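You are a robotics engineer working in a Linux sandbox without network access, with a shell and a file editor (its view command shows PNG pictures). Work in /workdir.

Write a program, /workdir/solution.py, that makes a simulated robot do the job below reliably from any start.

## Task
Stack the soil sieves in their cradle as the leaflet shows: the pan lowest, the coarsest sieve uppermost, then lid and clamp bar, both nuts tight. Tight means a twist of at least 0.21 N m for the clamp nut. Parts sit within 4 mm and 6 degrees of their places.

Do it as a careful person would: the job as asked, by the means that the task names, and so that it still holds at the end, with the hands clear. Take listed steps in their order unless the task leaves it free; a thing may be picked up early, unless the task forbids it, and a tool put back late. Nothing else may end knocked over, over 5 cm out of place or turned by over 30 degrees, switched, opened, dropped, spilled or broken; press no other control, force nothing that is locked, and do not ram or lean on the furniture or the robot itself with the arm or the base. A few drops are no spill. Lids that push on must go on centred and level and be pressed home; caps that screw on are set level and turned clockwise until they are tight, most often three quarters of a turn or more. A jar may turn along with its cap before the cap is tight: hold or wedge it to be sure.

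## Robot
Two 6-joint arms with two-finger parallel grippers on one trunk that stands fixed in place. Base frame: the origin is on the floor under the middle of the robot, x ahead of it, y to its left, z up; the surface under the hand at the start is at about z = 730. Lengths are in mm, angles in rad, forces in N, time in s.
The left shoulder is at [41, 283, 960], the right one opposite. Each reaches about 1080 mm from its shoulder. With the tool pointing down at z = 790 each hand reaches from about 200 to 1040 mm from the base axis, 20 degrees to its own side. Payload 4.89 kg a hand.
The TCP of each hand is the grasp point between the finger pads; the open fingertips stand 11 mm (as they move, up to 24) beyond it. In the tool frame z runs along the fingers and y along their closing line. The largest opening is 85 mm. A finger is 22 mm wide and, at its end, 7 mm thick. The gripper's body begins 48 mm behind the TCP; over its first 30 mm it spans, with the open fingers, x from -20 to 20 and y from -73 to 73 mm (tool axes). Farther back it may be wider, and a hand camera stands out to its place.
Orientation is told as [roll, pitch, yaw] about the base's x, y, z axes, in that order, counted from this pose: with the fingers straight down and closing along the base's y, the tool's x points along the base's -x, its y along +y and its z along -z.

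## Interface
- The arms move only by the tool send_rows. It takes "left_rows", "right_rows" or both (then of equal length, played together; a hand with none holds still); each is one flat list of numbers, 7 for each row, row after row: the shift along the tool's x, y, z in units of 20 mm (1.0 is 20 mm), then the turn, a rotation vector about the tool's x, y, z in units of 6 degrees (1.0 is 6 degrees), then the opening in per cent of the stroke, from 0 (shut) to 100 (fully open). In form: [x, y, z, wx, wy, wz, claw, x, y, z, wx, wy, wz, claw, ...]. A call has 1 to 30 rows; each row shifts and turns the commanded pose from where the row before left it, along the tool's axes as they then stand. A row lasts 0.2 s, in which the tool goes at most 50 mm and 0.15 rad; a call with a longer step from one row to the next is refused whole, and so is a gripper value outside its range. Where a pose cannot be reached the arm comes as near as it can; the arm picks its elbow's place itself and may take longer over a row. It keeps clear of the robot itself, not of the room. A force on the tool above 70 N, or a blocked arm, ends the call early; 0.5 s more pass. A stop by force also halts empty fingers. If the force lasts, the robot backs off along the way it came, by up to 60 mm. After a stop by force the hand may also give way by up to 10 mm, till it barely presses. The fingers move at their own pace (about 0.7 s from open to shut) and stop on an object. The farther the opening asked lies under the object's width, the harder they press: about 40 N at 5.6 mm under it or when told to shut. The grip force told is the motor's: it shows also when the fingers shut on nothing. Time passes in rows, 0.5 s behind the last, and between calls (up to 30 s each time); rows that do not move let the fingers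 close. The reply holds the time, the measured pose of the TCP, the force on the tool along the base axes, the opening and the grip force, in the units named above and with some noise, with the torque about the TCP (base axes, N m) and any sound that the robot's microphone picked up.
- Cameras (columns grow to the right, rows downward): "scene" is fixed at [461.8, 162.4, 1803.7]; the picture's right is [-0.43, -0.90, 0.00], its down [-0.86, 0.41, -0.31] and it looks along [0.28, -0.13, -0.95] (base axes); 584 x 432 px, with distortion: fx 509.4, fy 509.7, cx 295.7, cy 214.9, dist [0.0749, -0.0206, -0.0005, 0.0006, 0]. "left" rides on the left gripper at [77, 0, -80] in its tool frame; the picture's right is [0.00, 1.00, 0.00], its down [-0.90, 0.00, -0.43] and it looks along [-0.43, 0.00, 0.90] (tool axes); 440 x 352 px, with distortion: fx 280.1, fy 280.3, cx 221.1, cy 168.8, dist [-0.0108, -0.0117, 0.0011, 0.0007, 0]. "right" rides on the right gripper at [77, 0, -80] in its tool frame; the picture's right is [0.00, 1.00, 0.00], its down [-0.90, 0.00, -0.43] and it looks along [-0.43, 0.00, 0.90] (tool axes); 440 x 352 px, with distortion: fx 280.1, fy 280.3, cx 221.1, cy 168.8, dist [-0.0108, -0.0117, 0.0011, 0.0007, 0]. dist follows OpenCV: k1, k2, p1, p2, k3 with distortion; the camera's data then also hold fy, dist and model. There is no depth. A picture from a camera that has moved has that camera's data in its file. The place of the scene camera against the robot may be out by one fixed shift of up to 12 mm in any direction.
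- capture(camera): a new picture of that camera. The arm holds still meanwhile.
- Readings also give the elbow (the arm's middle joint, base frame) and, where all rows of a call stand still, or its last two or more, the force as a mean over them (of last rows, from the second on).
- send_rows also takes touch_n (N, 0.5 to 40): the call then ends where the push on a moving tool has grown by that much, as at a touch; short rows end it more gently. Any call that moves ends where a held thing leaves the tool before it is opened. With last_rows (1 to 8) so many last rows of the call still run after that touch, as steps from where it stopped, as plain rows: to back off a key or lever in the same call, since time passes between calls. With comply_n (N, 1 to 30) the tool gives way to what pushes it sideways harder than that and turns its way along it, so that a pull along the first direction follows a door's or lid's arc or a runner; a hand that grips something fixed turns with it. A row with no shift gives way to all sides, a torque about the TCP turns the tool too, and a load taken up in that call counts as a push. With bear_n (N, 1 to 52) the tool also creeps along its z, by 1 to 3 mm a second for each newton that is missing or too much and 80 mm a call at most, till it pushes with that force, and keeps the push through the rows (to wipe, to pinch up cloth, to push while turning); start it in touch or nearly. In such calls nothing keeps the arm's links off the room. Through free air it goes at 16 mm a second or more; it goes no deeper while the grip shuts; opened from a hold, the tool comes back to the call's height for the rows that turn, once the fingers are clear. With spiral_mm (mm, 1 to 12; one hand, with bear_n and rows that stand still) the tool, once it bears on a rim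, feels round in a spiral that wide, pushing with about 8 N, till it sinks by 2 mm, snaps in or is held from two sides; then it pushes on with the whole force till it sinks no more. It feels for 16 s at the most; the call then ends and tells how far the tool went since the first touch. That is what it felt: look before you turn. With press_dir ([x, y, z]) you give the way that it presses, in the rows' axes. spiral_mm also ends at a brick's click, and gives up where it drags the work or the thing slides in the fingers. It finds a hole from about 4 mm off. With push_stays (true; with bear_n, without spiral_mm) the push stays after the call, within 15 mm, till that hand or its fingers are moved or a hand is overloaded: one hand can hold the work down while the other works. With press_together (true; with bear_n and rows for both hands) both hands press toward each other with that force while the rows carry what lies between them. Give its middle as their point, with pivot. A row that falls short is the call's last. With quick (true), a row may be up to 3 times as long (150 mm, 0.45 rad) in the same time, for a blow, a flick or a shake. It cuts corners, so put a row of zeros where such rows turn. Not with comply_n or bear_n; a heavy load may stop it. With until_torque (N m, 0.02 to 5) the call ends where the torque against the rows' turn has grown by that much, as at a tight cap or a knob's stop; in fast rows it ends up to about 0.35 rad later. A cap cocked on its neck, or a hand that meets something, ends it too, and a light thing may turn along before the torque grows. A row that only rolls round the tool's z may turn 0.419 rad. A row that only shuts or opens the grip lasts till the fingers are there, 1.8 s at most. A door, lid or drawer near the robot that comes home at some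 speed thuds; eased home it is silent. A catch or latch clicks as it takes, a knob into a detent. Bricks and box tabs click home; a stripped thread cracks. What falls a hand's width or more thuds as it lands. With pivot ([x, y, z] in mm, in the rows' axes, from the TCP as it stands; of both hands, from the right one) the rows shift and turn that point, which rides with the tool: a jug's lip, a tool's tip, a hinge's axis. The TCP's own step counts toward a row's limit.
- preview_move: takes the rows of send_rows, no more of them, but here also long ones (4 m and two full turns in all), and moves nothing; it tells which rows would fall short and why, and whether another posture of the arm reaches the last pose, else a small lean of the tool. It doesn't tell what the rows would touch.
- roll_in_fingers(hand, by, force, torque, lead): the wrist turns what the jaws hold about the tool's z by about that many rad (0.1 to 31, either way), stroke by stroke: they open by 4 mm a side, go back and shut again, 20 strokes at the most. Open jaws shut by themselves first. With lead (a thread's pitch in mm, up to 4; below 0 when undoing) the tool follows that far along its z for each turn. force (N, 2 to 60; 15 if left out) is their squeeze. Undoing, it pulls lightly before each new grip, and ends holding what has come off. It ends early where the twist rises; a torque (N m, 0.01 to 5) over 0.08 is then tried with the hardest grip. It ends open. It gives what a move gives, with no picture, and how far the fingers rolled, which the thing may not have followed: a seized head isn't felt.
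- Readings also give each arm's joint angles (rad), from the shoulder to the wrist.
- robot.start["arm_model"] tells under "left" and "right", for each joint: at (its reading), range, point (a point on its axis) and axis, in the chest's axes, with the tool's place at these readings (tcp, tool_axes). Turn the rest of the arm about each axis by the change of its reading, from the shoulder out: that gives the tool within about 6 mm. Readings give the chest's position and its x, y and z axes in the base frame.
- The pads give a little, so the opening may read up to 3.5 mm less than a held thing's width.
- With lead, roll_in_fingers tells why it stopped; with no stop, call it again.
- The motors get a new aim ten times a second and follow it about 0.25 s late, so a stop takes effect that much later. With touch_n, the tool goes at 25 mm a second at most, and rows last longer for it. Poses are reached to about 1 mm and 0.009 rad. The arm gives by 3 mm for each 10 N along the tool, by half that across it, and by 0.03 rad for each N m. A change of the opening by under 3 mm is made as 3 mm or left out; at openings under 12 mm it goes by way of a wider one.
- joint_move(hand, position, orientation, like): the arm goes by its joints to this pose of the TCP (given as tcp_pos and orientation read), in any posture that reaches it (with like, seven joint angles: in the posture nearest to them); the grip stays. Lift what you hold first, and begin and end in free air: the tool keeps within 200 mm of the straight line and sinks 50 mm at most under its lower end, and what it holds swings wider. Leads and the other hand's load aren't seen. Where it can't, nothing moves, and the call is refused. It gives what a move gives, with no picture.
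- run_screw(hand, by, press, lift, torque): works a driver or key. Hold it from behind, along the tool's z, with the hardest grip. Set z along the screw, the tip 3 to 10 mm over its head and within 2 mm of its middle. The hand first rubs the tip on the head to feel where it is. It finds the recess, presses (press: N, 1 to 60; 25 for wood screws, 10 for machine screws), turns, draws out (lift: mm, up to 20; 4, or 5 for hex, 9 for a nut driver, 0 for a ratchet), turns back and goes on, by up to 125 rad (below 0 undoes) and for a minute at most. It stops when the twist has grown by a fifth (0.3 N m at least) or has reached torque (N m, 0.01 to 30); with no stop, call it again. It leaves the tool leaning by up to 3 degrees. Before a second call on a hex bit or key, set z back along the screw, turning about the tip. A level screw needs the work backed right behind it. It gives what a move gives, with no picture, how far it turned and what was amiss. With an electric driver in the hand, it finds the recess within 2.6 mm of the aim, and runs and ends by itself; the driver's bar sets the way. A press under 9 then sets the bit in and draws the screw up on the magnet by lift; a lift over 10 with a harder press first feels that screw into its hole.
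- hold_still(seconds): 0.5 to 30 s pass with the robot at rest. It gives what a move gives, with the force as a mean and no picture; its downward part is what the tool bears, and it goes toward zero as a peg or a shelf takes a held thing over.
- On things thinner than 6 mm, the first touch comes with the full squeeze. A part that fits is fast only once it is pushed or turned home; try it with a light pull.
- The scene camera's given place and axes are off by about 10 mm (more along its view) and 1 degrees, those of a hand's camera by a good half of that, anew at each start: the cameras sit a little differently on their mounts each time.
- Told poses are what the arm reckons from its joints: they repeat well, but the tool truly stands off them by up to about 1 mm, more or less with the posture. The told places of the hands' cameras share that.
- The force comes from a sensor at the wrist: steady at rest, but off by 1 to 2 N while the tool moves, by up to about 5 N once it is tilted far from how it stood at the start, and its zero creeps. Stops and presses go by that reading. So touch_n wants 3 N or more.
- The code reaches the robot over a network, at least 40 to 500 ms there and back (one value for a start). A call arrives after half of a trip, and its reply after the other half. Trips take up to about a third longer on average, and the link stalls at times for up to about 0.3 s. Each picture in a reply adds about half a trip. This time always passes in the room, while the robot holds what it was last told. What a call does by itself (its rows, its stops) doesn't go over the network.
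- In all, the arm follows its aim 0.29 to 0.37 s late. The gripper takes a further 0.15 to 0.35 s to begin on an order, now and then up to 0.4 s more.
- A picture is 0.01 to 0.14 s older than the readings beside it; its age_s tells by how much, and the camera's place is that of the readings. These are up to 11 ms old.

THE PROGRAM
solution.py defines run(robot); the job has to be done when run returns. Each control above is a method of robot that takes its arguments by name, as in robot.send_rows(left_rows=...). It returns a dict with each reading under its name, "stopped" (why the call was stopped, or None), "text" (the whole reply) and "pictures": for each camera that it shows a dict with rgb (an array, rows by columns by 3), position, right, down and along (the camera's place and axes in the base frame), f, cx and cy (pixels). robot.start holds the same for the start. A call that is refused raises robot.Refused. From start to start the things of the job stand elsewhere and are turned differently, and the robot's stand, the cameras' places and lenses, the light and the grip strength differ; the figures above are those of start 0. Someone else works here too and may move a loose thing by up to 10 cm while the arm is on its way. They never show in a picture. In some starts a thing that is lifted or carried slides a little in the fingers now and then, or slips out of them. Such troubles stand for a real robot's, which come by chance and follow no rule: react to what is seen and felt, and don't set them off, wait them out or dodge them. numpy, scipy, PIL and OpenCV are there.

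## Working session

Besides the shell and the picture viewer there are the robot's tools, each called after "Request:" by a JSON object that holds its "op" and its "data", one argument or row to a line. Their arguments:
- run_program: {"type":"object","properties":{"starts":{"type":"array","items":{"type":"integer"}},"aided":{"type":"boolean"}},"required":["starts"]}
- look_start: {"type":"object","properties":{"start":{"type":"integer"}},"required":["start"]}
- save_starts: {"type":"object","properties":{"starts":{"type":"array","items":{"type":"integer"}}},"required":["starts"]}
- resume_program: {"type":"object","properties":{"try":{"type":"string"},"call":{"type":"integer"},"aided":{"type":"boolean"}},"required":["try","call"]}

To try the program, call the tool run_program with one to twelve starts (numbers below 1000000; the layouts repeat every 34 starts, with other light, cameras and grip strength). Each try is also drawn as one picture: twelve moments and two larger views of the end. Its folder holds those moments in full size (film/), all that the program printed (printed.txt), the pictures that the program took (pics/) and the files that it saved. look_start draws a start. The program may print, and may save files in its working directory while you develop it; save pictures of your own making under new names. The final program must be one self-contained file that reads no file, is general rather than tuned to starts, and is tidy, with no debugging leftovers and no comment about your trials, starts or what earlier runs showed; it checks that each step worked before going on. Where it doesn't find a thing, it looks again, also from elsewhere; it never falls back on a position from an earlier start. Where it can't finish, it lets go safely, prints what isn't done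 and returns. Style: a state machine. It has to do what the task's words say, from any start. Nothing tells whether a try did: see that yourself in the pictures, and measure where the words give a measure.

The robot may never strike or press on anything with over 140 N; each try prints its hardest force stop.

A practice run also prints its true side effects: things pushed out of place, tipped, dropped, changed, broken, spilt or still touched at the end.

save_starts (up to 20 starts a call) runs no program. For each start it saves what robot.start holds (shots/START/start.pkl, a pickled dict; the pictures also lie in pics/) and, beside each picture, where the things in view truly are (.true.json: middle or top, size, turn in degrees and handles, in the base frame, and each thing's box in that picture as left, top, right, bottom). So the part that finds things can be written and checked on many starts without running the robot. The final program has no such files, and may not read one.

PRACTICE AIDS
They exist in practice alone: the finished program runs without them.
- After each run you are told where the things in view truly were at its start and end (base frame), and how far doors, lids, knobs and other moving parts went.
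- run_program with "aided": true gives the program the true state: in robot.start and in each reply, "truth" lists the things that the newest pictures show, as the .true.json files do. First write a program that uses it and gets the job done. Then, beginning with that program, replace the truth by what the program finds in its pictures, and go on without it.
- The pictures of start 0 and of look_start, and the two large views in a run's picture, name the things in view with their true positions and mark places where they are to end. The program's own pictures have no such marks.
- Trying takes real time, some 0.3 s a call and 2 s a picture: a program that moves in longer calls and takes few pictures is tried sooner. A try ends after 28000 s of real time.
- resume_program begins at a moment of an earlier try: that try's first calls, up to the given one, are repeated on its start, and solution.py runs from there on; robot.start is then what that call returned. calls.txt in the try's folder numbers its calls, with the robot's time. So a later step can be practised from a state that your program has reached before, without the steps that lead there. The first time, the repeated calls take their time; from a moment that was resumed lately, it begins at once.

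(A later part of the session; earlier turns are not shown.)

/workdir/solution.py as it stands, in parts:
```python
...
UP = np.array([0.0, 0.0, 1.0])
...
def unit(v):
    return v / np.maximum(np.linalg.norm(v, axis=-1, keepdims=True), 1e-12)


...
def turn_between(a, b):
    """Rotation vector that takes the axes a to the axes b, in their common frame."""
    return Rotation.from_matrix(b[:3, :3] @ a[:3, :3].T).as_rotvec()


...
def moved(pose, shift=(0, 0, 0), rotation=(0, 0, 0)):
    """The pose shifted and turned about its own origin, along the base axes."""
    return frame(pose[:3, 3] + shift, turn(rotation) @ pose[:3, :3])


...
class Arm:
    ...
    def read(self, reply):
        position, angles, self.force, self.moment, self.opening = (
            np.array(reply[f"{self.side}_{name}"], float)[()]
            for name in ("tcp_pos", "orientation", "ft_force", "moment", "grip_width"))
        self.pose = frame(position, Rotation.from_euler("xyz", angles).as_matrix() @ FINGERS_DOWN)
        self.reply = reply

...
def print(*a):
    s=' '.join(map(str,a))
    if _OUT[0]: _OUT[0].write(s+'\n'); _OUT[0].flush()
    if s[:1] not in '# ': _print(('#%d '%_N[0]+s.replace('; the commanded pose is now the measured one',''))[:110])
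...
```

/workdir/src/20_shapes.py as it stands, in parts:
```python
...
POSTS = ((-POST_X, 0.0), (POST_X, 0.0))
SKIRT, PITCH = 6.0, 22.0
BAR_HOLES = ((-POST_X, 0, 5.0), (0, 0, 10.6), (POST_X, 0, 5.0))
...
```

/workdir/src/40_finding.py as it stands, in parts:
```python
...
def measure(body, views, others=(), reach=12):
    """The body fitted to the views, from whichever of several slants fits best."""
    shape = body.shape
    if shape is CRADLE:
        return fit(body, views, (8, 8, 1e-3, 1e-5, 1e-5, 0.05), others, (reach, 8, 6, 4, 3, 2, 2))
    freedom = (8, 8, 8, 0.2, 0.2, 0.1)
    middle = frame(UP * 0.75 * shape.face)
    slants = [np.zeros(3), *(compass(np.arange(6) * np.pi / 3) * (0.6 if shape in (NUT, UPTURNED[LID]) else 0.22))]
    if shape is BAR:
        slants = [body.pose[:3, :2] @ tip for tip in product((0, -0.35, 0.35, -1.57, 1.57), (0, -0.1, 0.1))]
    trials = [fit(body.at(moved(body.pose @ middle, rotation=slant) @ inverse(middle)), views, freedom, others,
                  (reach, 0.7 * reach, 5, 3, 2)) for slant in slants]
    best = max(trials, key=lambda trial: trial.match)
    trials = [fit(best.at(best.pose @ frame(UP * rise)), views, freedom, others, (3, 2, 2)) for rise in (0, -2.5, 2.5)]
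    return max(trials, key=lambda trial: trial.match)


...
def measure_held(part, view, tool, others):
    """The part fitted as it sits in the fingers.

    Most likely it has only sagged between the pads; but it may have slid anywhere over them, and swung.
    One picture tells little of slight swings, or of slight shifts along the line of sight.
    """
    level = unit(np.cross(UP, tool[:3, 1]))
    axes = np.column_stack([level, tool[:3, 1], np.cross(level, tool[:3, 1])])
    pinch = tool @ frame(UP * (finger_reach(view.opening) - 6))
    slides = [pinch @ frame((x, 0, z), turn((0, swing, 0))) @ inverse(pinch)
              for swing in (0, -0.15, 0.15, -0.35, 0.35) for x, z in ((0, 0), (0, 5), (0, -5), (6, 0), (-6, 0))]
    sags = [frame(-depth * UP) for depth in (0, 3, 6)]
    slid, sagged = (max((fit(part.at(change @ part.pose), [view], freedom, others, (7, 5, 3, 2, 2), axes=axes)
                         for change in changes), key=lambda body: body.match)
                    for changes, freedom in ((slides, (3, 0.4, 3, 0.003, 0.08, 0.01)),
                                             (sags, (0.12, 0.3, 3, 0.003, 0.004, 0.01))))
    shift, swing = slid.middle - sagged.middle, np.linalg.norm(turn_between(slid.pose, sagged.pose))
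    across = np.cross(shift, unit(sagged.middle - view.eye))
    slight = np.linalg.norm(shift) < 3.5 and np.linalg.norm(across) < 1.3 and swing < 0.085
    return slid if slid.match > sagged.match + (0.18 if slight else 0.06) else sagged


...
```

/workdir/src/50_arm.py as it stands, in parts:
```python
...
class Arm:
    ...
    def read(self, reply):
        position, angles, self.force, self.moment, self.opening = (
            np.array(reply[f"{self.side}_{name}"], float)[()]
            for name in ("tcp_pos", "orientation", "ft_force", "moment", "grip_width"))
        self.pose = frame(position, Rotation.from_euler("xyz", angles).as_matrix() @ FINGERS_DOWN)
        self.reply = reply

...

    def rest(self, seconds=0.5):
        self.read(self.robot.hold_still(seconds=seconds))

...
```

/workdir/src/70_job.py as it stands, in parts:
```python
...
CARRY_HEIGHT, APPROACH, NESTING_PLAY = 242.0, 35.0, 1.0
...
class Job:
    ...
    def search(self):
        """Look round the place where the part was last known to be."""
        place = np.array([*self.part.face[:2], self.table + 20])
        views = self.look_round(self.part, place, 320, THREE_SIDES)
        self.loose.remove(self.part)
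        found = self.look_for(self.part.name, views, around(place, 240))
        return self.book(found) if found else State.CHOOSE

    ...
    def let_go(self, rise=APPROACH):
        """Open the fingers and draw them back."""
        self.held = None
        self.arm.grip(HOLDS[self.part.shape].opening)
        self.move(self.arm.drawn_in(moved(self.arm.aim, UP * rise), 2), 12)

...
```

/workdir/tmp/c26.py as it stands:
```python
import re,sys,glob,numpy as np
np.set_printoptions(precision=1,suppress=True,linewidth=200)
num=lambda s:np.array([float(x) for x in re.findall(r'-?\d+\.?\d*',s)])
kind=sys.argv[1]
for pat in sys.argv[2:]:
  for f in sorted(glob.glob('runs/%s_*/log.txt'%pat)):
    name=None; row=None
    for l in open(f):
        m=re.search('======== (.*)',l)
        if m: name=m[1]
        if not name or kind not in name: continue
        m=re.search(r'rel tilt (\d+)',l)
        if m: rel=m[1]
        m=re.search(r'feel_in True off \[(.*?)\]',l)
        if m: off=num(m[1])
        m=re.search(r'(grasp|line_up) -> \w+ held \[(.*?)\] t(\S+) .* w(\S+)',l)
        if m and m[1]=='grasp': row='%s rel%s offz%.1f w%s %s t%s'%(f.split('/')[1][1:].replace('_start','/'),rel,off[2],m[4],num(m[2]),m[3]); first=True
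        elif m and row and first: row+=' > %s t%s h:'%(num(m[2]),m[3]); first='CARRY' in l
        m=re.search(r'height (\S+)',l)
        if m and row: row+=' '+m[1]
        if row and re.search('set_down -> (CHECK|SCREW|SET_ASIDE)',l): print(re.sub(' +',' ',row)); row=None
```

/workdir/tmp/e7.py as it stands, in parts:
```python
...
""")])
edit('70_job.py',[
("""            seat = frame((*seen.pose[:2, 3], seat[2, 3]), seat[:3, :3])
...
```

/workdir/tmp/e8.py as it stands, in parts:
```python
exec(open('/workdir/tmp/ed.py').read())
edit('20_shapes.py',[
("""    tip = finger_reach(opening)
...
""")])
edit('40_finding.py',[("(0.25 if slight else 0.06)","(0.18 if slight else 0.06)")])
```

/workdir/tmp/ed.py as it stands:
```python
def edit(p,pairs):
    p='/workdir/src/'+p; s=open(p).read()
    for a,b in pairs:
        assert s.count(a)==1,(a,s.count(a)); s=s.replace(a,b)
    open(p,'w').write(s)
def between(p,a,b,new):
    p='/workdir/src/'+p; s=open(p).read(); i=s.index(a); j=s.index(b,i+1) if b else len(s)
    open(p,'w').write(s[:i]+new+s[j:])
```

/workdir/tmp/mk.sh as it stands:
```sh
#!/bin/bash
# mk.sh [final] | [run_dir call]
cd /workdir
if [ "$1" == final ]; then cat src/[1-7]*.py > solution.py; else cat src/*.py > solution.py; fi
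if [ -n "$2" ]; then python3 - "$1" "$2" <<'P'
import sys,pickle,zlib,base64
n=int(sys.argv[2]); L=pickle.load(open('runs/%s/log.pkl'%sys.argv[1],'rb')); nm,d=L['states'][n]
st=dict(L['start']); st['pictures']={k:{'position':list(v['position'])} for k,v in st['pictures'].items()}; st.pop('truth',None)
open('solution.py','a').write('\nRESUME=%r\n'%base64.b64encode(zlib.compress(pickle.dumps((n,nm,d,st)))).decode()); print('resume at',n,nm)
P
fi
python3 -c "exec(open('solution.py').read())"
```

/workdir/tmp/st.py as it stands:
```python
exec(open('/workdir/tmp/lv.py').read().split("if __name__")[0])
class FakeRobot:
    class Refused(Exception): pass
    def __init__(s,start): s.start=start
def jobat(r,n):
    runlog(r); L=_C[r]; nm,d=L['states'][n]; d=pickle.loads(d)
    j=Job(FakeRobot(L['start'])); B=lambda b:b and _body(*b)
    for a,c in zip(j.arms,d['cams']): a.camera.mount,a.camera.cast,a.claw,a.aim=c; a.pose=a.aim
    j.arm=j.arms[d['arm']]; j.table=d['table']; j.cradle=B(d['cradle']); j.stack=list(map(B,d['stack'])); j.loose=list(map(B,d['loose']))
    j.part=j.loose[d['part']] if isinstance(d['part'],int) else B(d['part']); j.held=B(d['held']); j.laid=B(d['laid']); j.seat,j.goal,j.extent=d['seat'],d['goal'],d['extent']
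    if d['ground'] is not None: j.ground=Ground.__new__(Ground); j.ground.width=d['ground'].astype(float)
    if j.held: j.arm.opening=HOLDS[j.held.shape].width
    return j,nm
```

```bash
cd /workdir && mkdir -p tmp/src_029 && cp src/*.py tmp/src_029/ && python3 tmp/c25.py 029 | head -10; for r in runs/029_*; do echo "== $r"; grep -E "NO \[|None|none|SET_ASIDE|UPTURNED|False|-> SEARCH|-> DRAW_CRADLE|RAKE|RECOVER|SURVEY|^[A-Z_]+: |~" $r/log.txt | sed 's/  */ /g' | cut -c1-110 | head -24; done; python3 tmp/c26.py nut 029; python3 tmp/c26.py bar 029
```

```text
029_start35 miss 0 [0.1  0.78 0.86 0.98 0.85 0.78 0.36 0.22] bar [0.5 0.7]
029_start37 miss 0 [0.54 0.32 0.5  0.81 0.51 0.   0.57 0.51] bar [ 0.3 -0.2]
029_start46 miss 7 [0.51 0.98 0.85 0.45 1.42 0.91 0.14 0.63] bar [-0.7  0.4]
029_start47 miss 0 [0.92 0.32 0.42 1.   0.36 0.86 0.61 0.54] bar [0.  0.3]
029_start48 miss 0 [0.3  0.92 0.5  0.81 0.28 0.5  0.76 1.03] bar [-0.5  0.7]
029_start49 miss 0 [0.67 0.36 0.71 0.41 0.54 1.08 0.76 0.63] bar [ 0.2 -0.5]
029_start50 miss 4 [0.32 0.85 0.32 0.64 0.28 1.   0.95 0.51] bar [-0.3 -0.7]
029_start52 miss 0 [0.28 1.   0.6  0.67 0.58 0.45 0.51 0.45] bar [-0.2 -1.1]
029_start55 miss 1 [0.61 0.36 0.42 0.81 1.02 0.22 0.85 0.51] bar [0.2 0.8]
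029_start57 miss 0 [0.72 0.92 0.82 0.57 1.12 0.45 0.45 1.2 ] bar [-0.3  0.4]
== runs/029_start35
#70 t84 c0 r choose -> DRAW_CRADLE ======== pan
== runs/029_start37
GRASP: stopped in row 5 (left hand): the held thing left the tool; the commanded pose is now the measured one
#393 t634 c0 l recover -> SEARCH 
== runs/029_start46
#480 t898 c0 r set_down -> SET_ASIDE 
== runs/029_start47
== runs/029_start48
#70 t94 c0 r choose -> DRAW_CRADLE ======== pan
== runs/029_start49
#67 t85 c0 r choose -> DRAW_CRADLE ======== pan
#116 t185 c0 l choose -> DRAW_CRADLE ======== pan
#483 t821 c2 l grasp -> SET_ASIDE held [ 0.2 -0.3 -29. ] t0.3 y-0 m0.65 w34.8
== runs/029_start50
#70 t116 c0 r choose -> DRAW_CRADLE ======== pan
== runs/029_start52
#71 t95 c0 r choose -> DRAW_CRADLE ======== pan
== runs/029_start55
#69 t85 c0 r choose -> DRAW_CRADLE ======== pan
 grip none
#427 t685 c0 l grasp -> RAKE 
#427 t697 c0 l rake -> SEARCH 
#449 t738 c2 l grasp -> SET_ASIDE held [ -0.3 -0.1 -25.4] t4.7 y0 m0.73 w34.5
== runs/029_start57
#69 t113 c0 r choose -> DRAW_CRADLE ======== pan
#114 t229 c0 l choose -> DRAW_CRADLE ======== pan
 seen green sieve: NO [318, 321, 325]
#321 t672 c1 l grasp -> SEARCH 
GRASP: stopped in row 5 (left hand): the held thing left the tool; the commanded pose is now the measured one
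#503 t1051 c0 l recover -> SEARCH 
#521 t1104 c2 l grasp -> SET_ASIDE held [ -0.1 0.5 -26.9] t0.1 y180 m0.75 w34.8
29/35 rel0 offz0.7 w29.3 [ 0.2 0.1 -29.2] t0.3 > [ 0.2 0.2 -28.8] t0.3 h: 0.9
29/35 rel30 offz-0.1 w30.0 [ -5.8 0.1 -27.6] t30.7 > [ -5.7 0. -27.6] t30.7 h: -0.0
29/37 rel0 offz-0.5 w30.1 [ -0.3 0.2 -29.5] t0.5 > [ -0.3 0.2 -28.6] t0.5 h: 0.1
29/37 rel0 offz0.3 w28.7 [ -0.3 0.1 -29.6] t0.2 > [ -0.3 0.2 -29.5] t0.2 h: 0.2
29/46 rel0 offz-0.5 w29.6 [ -1.4 0.5 -26.1] t0.9 > [ -1.3 0.4 -25.9] t0.9 h: 6.7 6.6 6.5 7.4 2.3 7.4 7.1 7.2
29/46 rel0 offz0.8 w29.6 [ -0.1 0.5 -29.4] t0.7 > [ -0.1 0.5 -30.1] t0.6 h: -0.4
29/46 rel0 offz0.0 w30.1 [ -0.1 0.3 -29.4] t0.2 > [ -0.1 0.3 -29.1] t0.2 h: -0.3
29/47 rel0 offz-0.0 w29.6 [ 0.4 0.1 -29.1] t1.7 > [ 0.4 0.2 -29.5] t1.7 h: 0.2
29/47 rel0 offz0.4 w28.8 [ 0.4 0.3 -29.5] t0.8 > [ 0.4 0.3 -29.3] t0.8 h: 0.3
29/48 rel0 offz-0.3 w29.1 [ 0.3 0.5 -29.1] t1.0 > [ 0.3 0.6 -29. ] t1.0 h: -0.3
29/48 rel0 offz0.1 w30.0 [ 0.4 0.4 -28.8] t1.6 > [ 0.4 0.5 -28.9] t1.6 h: -0.0
29/49 rel0 offz0.0 w30.0 [ -0.4 0. -28.5] t0.8 > [ -0.4 -0.1 -28.7] t0.8 h: 0.1
29/49 rel0 offz-0.6 w29.7 [ 0.7 0.1 -28.3] t0.1 > [ 0.7 -0.2 -27.9] t0.0 h: -0.1
29/50 rel0 offz0.5 w29.9 [ -0.1 0. -29.6] t0.3 > [ -0.1 -0.2 -30. ] t0.3 h: -0.0
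29/50 rel0 offz0.8 w29.6 [ 0.1 -0.1 -30.4] t0.2 > [ 0.1 0. -30.4] t0.2 h: -0.1
29/52 rel0 offz0.2 w29.6 [ 0. -0. -29.7] t0.3 > [ 0. 0.1 -29.8] t0.3 h: -0.3
29/52 rel0 offz0.2 w30.0 [ 0.1 0. -29.7] t0.7 > [ 0.1 -0. -30.1] t0.7 h: -0.3
29/55 rel0 offz-0.4 w28.8 [ 0.2 0.3 -28.5] t0.5 > [ 0.2 0.2 -28.4] t0.5 h: 4.0 0.5
29/55 rel10 offz0.4 w29.5 [ -1.1 0.1 -32.2] t9.8 > [ -0.9 0.1 -31.3] t9.8 h: 0.5
29/57 rel10 offz0.7 w30.0 [ -3. -0. -29.5] t10.4 > [ -2.9 -0.2 -29.1] t10.4 h: -0.3
29/57 rel5 offz-0.6 w30.0 [ -1.2 -0.1 -27.3] t4.5 > [ -1.2 -0.2 -27. ] t4.5 h: 1.3
29/35 rel0 offz-0.5 w34.0 [ 0.3 0.2 -23.8] t0.2 > [ 0.3 0.5 -23.3] t0.2 h: 1.1
29/37 rel0 offz-0.3 w33.9 [ -0.7 -0.1 -24.2] t0.2 > [ -0.7 -0.1 -24.4] t0.2 h: -0.9
29/46 rel5 offz0.1 w33.9 [ -0.6 -0.3 -24.4] t4.7 > [ -0.6 -0.3 -24.7] t4.7 h: -0.4
29/47 rel0 offz0.1 w34.4 [ 0.2 -0.5 -24.3] t0.3 > [ 0.2 -0.2 -24.3] t0.4 h: 0.5
29/48 rel0 offz0.1 w33.9 [ 0.4 -0.2 -25.3] t0.1 > [ 0.4 -0.1 -25.2] t0.0 h: -0.3
29/49 rel0 offz0.2 w33.9 [ 0.3 0.2 -25.8] t0.1 > [ 0.3 0.2 -25.2] t0.0 h: -0.1
29/50 rel0 offz-0.1 w34.0 [ -0.4 -0.3 -24.7] t0.3 > [ -0.5 -0.5 -23.4] t5.3 h: > [ -0.5 -0.6 -22.9] t5.3 h: 6.1 17.3 24.2 22.1 0.3
29/52 rel0 offz0.9 w34.0 [ -0.1 -0. -25.4] t0.3 > [ -0.1 -0. -24.4] t0.3 h: 0.7
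29/55 rel0 offz0.2 w34.0 [ 0.3 -0.1 -26.8] t0.2 > [ 0.2 -0.2 -30.3] t0.0 h: -0.3
29/57 rel0 offz0.6 w34.0 [ 0.3 -0.3 -24.8] t0.1 > [ 0.3 0.1 -25.5] t0.1 h: -1.1
```

```bash
cd /workdir && ls -la runs/029*/log.pkl | awk '{print $5,$9}'; (OMP_NUM_THREADS=1 python3 tmp/c27.py '029_start[34]?' > tmp/o1.txt 2>&1 &  OMP_NUM_THREADS=1 python3 tmp/c27.py '029_start5?' > tmp/o2.txt 2>&1; wait); cat tmp/o1.txt tmp/o2.txt | sed 's/  */ /g; s/_start/\//'
```

```text
34931348 runs/029_start35/log.pkl
31937894 runs/029_start37/log.pkl
33533693 runs/029_start46/log.pkl
27783995 runs/029_start47/log.pkl
36039340 runs/029_start48/log.pkl
33709226 runs/029_start49/log.pkl
35700307 runs/029_start50/log.pkl
33056522 runs/029_start52/log.pkl
39348069 runs/029_start55/log.pkl
42263717 runs/029_start57/log.pkl
029/35 140 pan line prior [ 0.1 0.2 -23.3] sag [ 0.1 0.3 -26.1] 0.47 slid [ -0.5 1.1 -22.9] 0.59 swing 0.0 along -2.9 perp 1.6
029/35 445 bar line prior [ 0.3 0.2 -23.8] sag [ 0.3 0.5 -23.3] 0.68 slid [ 1.4 0.6 -23.9] 0.74 swing 0.2 along 1.2 perp 0.5
029/46 92 pan line prior [ -0.4 -0.2 -21.7] sag [ -0.3 -0. -23.3] 0.56 slid [ -0.5 -0.1 -21.9] 0.67 swing 0.5 along -1.3 perp 0.7
029/46 438 nut gras prior [ 0.5 -0. -28.6] sag [ 0.5 0.3 -29.2] 0.72 slid [ -1.4 0.5 -26.1] 0.82 swing 0.6 along -3.6 perp 0.3
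029/46 470 nut line prior [ -1.3 0.4 -26. ] sag [ -1.2 0.4 -25.8] 0.83 slid [ -0.6 0.4 -27.8] 0.95 swing 2.3 along 2.2 perp 0.4
029/46 567 nut gras prior [ -0.2 -0. -29.4] sag [ -0.1 0.3 -29.4] 0.73 slid [ -1.2 0.5 -28.3] 0.81 swing 2.6 along -1.3 perp 0.2
029/47 401 bar gras prior [ 0.2 0. -24.8] sag [ 0.2 -0.5 -24.3] 0.69 slid [ -1.4 -0.9 -22.9] 0.81 swing 0.5 along -2.0 perp 0.5
029/47 408 bar line prior [ 0.2 -0.5 -24.3] sag [ 0.2 -0.2 -24.3] 0.72 slid [ 0.1 -0.3 -23.3] 0.81 swing 3.7 along -1.0 perp 0.3
029/48 446 bar gras prior [ 0.4 0. -24.8] sag [ 0.4 -0.2 -25.3] 0.69 slid [ -0.7 0. -23.7] 0.81 swing 2.5 along -2.0 perp 0.2
029/48 453 bar line prior [ 0.4 -0.2 -25.3] sag [ 0.4 -0.1 -25.2] 0.76 slid [ -0.6 0.2 -23.9] 0.85 swing 3.3 along -1.9 perp 0.3
029/48 484 nut gras prior [ 0.3 -0. -28.8] sag [ 0.3 0.5 -29.1] 0.83 slid [ -0.7 0.7 -28.1] 0.90 swing 1.1 along -1.3 perp 0.2
029/50 143 pan line prior [ 0.4 -0.5 -22.8] sag [ 0.4 -0.2 -24.2] 0.58 slid [ 0.2 -0.4 -22.7] 0.64 swing 0.6 along -1.4 perp 0.7
029/50 450 bar gras prior [ -0.4 -0. -24.6] sag [ -0.4 -0.3 -24.7] 0.66 slid [ -1.2 -0.3 -24.5] 0.79 swing 0.7 along -0.7 perp 0.6
029/50 456 bar line prior [ -0.4 -0.3 -24.7] sag [ -0.4 -0.1 -24.6] 0.67 slid [ -0.5 -0.5 -23.4] 0.79 swing 5.1 along -1.3 perp 0.5
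029/50 475 bar line prior [ -0.5 -0.6 -22.9] sag [ -0.4 -0.6 -24.5] 0.69 slid [ -0.7 -0.5 -22.7] 0.80 swing 3.0 along -1.8 perp 0.6
029/50 481 bar line prior [ -0.4 -0.6 -24.5] sag [ -0.4 -0.7 -24.2] 0.73 slid [ -0.7 -0.6 -22.3] 0.83 swing 2.6 along -1.8 perp 0.7
029/52 377 purple line prior [ -0.1 -0.1 -23.5] sag [ -0.1 -0.2 -24.8] 0.66 slid [ -1.1 -0.2 -23.7] 0.74 swing 1.1 along -1.3 perp 0.2
029/52 444 bar gras prior [ -0.1 0. -25.6] sag [ -0.1 -0. -25.4] 0.69 slid [ 0.5 0.2 -24. ] 0.77 swing 3.1 along -0.9 perp 1.1
029/52 451 bar line prior [ -0.1 -0. -25.4] sag [ -0.1 -0. -24.4] 0.72 slid [ 0.4 -0. -24. ] 0.79 swing 2.0 along -0.1 perp 0.5
029/55 458 bar gras prior [ -0.2 0. -25.9] sag [ -0.3 -0.1 -25.4] 0.73 slid [ -0.3 0.2 -24.2] 0.80 swing 2.3 along -1.1 perp 0.6
029/55 493 bar gras prior [ 0.2 -0. -26.5] sag [ 0.3 -0.1 -26.8] 0.78 slid [ -0.7 0.3 -25.1] 0.85 swing 4.1 along -2.3 perp 0.3
029/55 500 bar line prior [ 0.3 -0.1 -26.8] sag [ 0.2 -0.2 -30.3] 0.71 slid [ -1.8 -0.1 -29.5] 0.79 swing 0.6 along -1.9 perp 1.2
```

```bash
cd /workdir && cat > tmp/e9.py <<'EOF'
exec(open('/workdir/tmp/ed.py').read())
edit('40_finding.py',[
("""    One picture tells little of slight swings, or of slight shifts along the line of sight.
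""","""    One picture tells little of depth, so such a slide counts only where it fits clearly better.
"""),
("""    shift, swing = slid.middle - sagged.middle, np.linalg.norm(turn_between(slid.pose, sagged.pose))
    across = np.cross(shift, unit(sagged.middle - view.eye))
    slight = np.linalg.norm(shift) < 3.5 and np.linalg.norm(across) < 1.3 and swing < 0.085
    return slid if slid.match > sagged.match + (0.18 if slight else 0.06) else sagged
""","""    return slid if slid.match > sagged.match + 0.17 else sagged
""")])
EOF
python3 tmp/e9.py && tmp/mk.sh final && wc -l solution.py && awk 'length>120{print FNR": "length}' solution.py; python3 -m pyflakes solution.py 2>&1 | head; python3 - <<'EOF'
import ast,re,collections
s=open('/workdir/solution.py').read(); t=ast.parse(s)
words=collections.Counter(re.findall(r'\w+',re.sub(r'""".*?"""|#[^\n]*','',s,flags=re.S)))
states={m.lower() for m in re.findall(r'(\w+) = auto',s)}
for n in ast.walk(t):
    if isinstance(n,(ast.FunctionDef,ast.ClassDef)) and words[n.name]<2 and n.name not in states: print('unused def',n.name)
    if isinstance(n,ast.Name) and isinstance(n.ctx,ast.Store) and words[n.id]<2: print('unused name',n.id,n.lineno)
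    if isinstance(n,ast.Attribute) and isinstance(n.ctx,ast.Store) and words[n.attr]<2: print('unused attr',n.attr,n.lineno)
    if isinstance(n,ast.alias) and words[n.asname or n.name]<2: print('unused import',n.name)
    if isinstance(n,ast.FunctionDef):
        loads={m.id for m in ast.walk(n) if isinstance(m,ast.Name) and isinstance(m.ctx,ast.Load)}
        for a in [a.arg for a in n.args.args]+[m.id for m in ast.walk(n) if isinstance(m,ast.Name) and isinstance(m.ctx,ast.Store)]:
            if a not in loads and a not in('_','self'): print('unused local',n.name,a)
EOF
grep -nE "open\(|truth|pickle|print\(|trial[s ]|start [0-9]|\brun[s ]" solution.py | cut -c1-150; grep -n "let_go(\|\.rest(\|\.moment" solution.py
```

```text
1846 solution.py
python3.13: No module named pyflakes
unused name PITCH 286
3:The job is run by a state machine (class Job).  Things are found in the hand
660:        trials = []
667:                    trials.append((body.match - 0.1 * (len(showing) == 1), body))
668:        for _, body in sorted(trials, key=lambda trial: -trial[0]):
677:    camera, trials = views[0].camera, []
684:        trials.append((body, camera.mount))
687:    body, camera.mount = max(trials, key=lambda trial: trial[0].match)
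703:    trials = [fit(body.at(moved(body.pose @ middle, rotation=slant) @ inverse(middle)), views, freedom, others,
705:    best = max(trials, key=lambda trial: trial.match)
706:    trials = [fit(best.at(best.pose @ frame(UP * rise)), views, freedom, others, (3, 2, 2)) for rise in (0, -2.5, 2.5)]
707:    return max(trials, key=lambda trial: trial.match)
712:    trials = [measure(part, views, others)]
717:            return Body(shape, frame(trials[0].middle, turn(slant)) @ frame(UP * -shape.height / 2), part.name)
722:        starts += [posed(part.shape, np.zeros(3))] * (tilt_of(trials[0].pose) > 0.7)
723:        trials += [measure(start, views, others) for start in starts]
724:    best = max(trials, key=lambda body: evidence(body, views, others) * (1.15 if body is trials[0] else 1))
1233:                print(f"giving up: no progress in {state.name}")
1239:                print(f"{state.name}: {trouble}")
1242:        print("not done: " + ", ".join(left) if left else "done: the sieves are stacked and clamped")
1428:        """Note the part that is due as seated, as a nut that is yet to be run down, or as loose."""
827:        position, angles, self.force, self.moment, self.opening = (
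1550:    def let_go(self, rise=APPROACH):
1577:            self.let_go()
1719:        self.let_go()
1754:        self.let_go()
1775:        self.let_go()
1818:        arm.rest(1.0)
```

```bash
cd /workdir && cat > tmp/e10.py <<'EOF'
exec(open('/workdir/tmp/ed.py').read())
import re
edit('20_shapes.py',[("SKIRT, PITCH = 6.0, 22.0","SKIRT = 6.0")])
edit('50_arm.py',[("position, angles, self.force, self.moment, self.opening","position, angles, self.force, self.opening"),
('"ft_force", "moment", "grip_width"','"ft_force", "grip_width"'),("def rest(self, seconds=0.5):","def rest(self, seconds):")])
edit('70_job.py',[("def let_go(self, rise=APPROACH):","def let_go(self):"),("moved(self.arm.aim, UP * rise), 2), 12)","moved(self.arm.aim, UP * APPROACH), 2), 12)")])
p='/workdir/src/40_finding.py'; s=open(p).read()
assert not re.search(r'\b(guess|guesses)\b',s)
open(p,'w').write(re.sub(r'\btrial\b','guess',re.sub(r'\btrials\b','guesses',s)))
edit('40_finding.py',[("""others,
                  (reach, 0.7 * reach, 5, 3, 2)) for slant in slants]""","""others,
                   (reach, 0.7 * reach, 5, 3, 2)) for slant in slants]""")])
EOF
python3 tmp/e10.py && awk 'length>120{print FILENAME": "FNR": "length}' src/[1-7]*.py; tmp/mk.sh && python3 -B -c "import solution" && grep -c "sagged.match + 0.17" solution.py && grep -n "guess" solution.py | cut -c1-140
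```

```text
1
660:        guesses = []
667:                    guesses.append((body.match - 0.1 * (len(showing) == 1), body))
668:        for _, body in sorted(guesses, key=lambda guess: -guess[0]):
677:    camera, guesses = views[0].camera, []
684:        guesses.append((body, camera.mount))
687:    body, camera.mount = max(guesses, key=lambda guess: guess[0].match)
703:    guesses = [fit(body.at(moved(body.pose @ middle, rotation=slant) @ inverse(middle)), views, freedom, others,
705:    best = max(guesses, key=lambda guess: guess.match)
706:    guesses = [fit(best.at(best.pose @ frame(UP * rise)), views, freedom, others, (3, 2, 2)) for rise in (0, -2.5, 2.5)]
707:    return max(guesses, key=lambda guess: guess.match)
712:    guesses = [measure(part, views, others)]
717:            return Body(shape, frame(guesses[0].middle, turn(slant)) @ frame(UP * -shape.height / 2), part.name)
722:        starts += [posed(part.shape, np.zeros(3))] * (tilt_of(guesses[0].pose) > 0.7)
723:        guesses += [measure(start, views, others) for start in starts]
724:    best = max(guesses, key=lambda body: evidence(body, views, others) * (1.15 if body is guesses[0] else 1))
```

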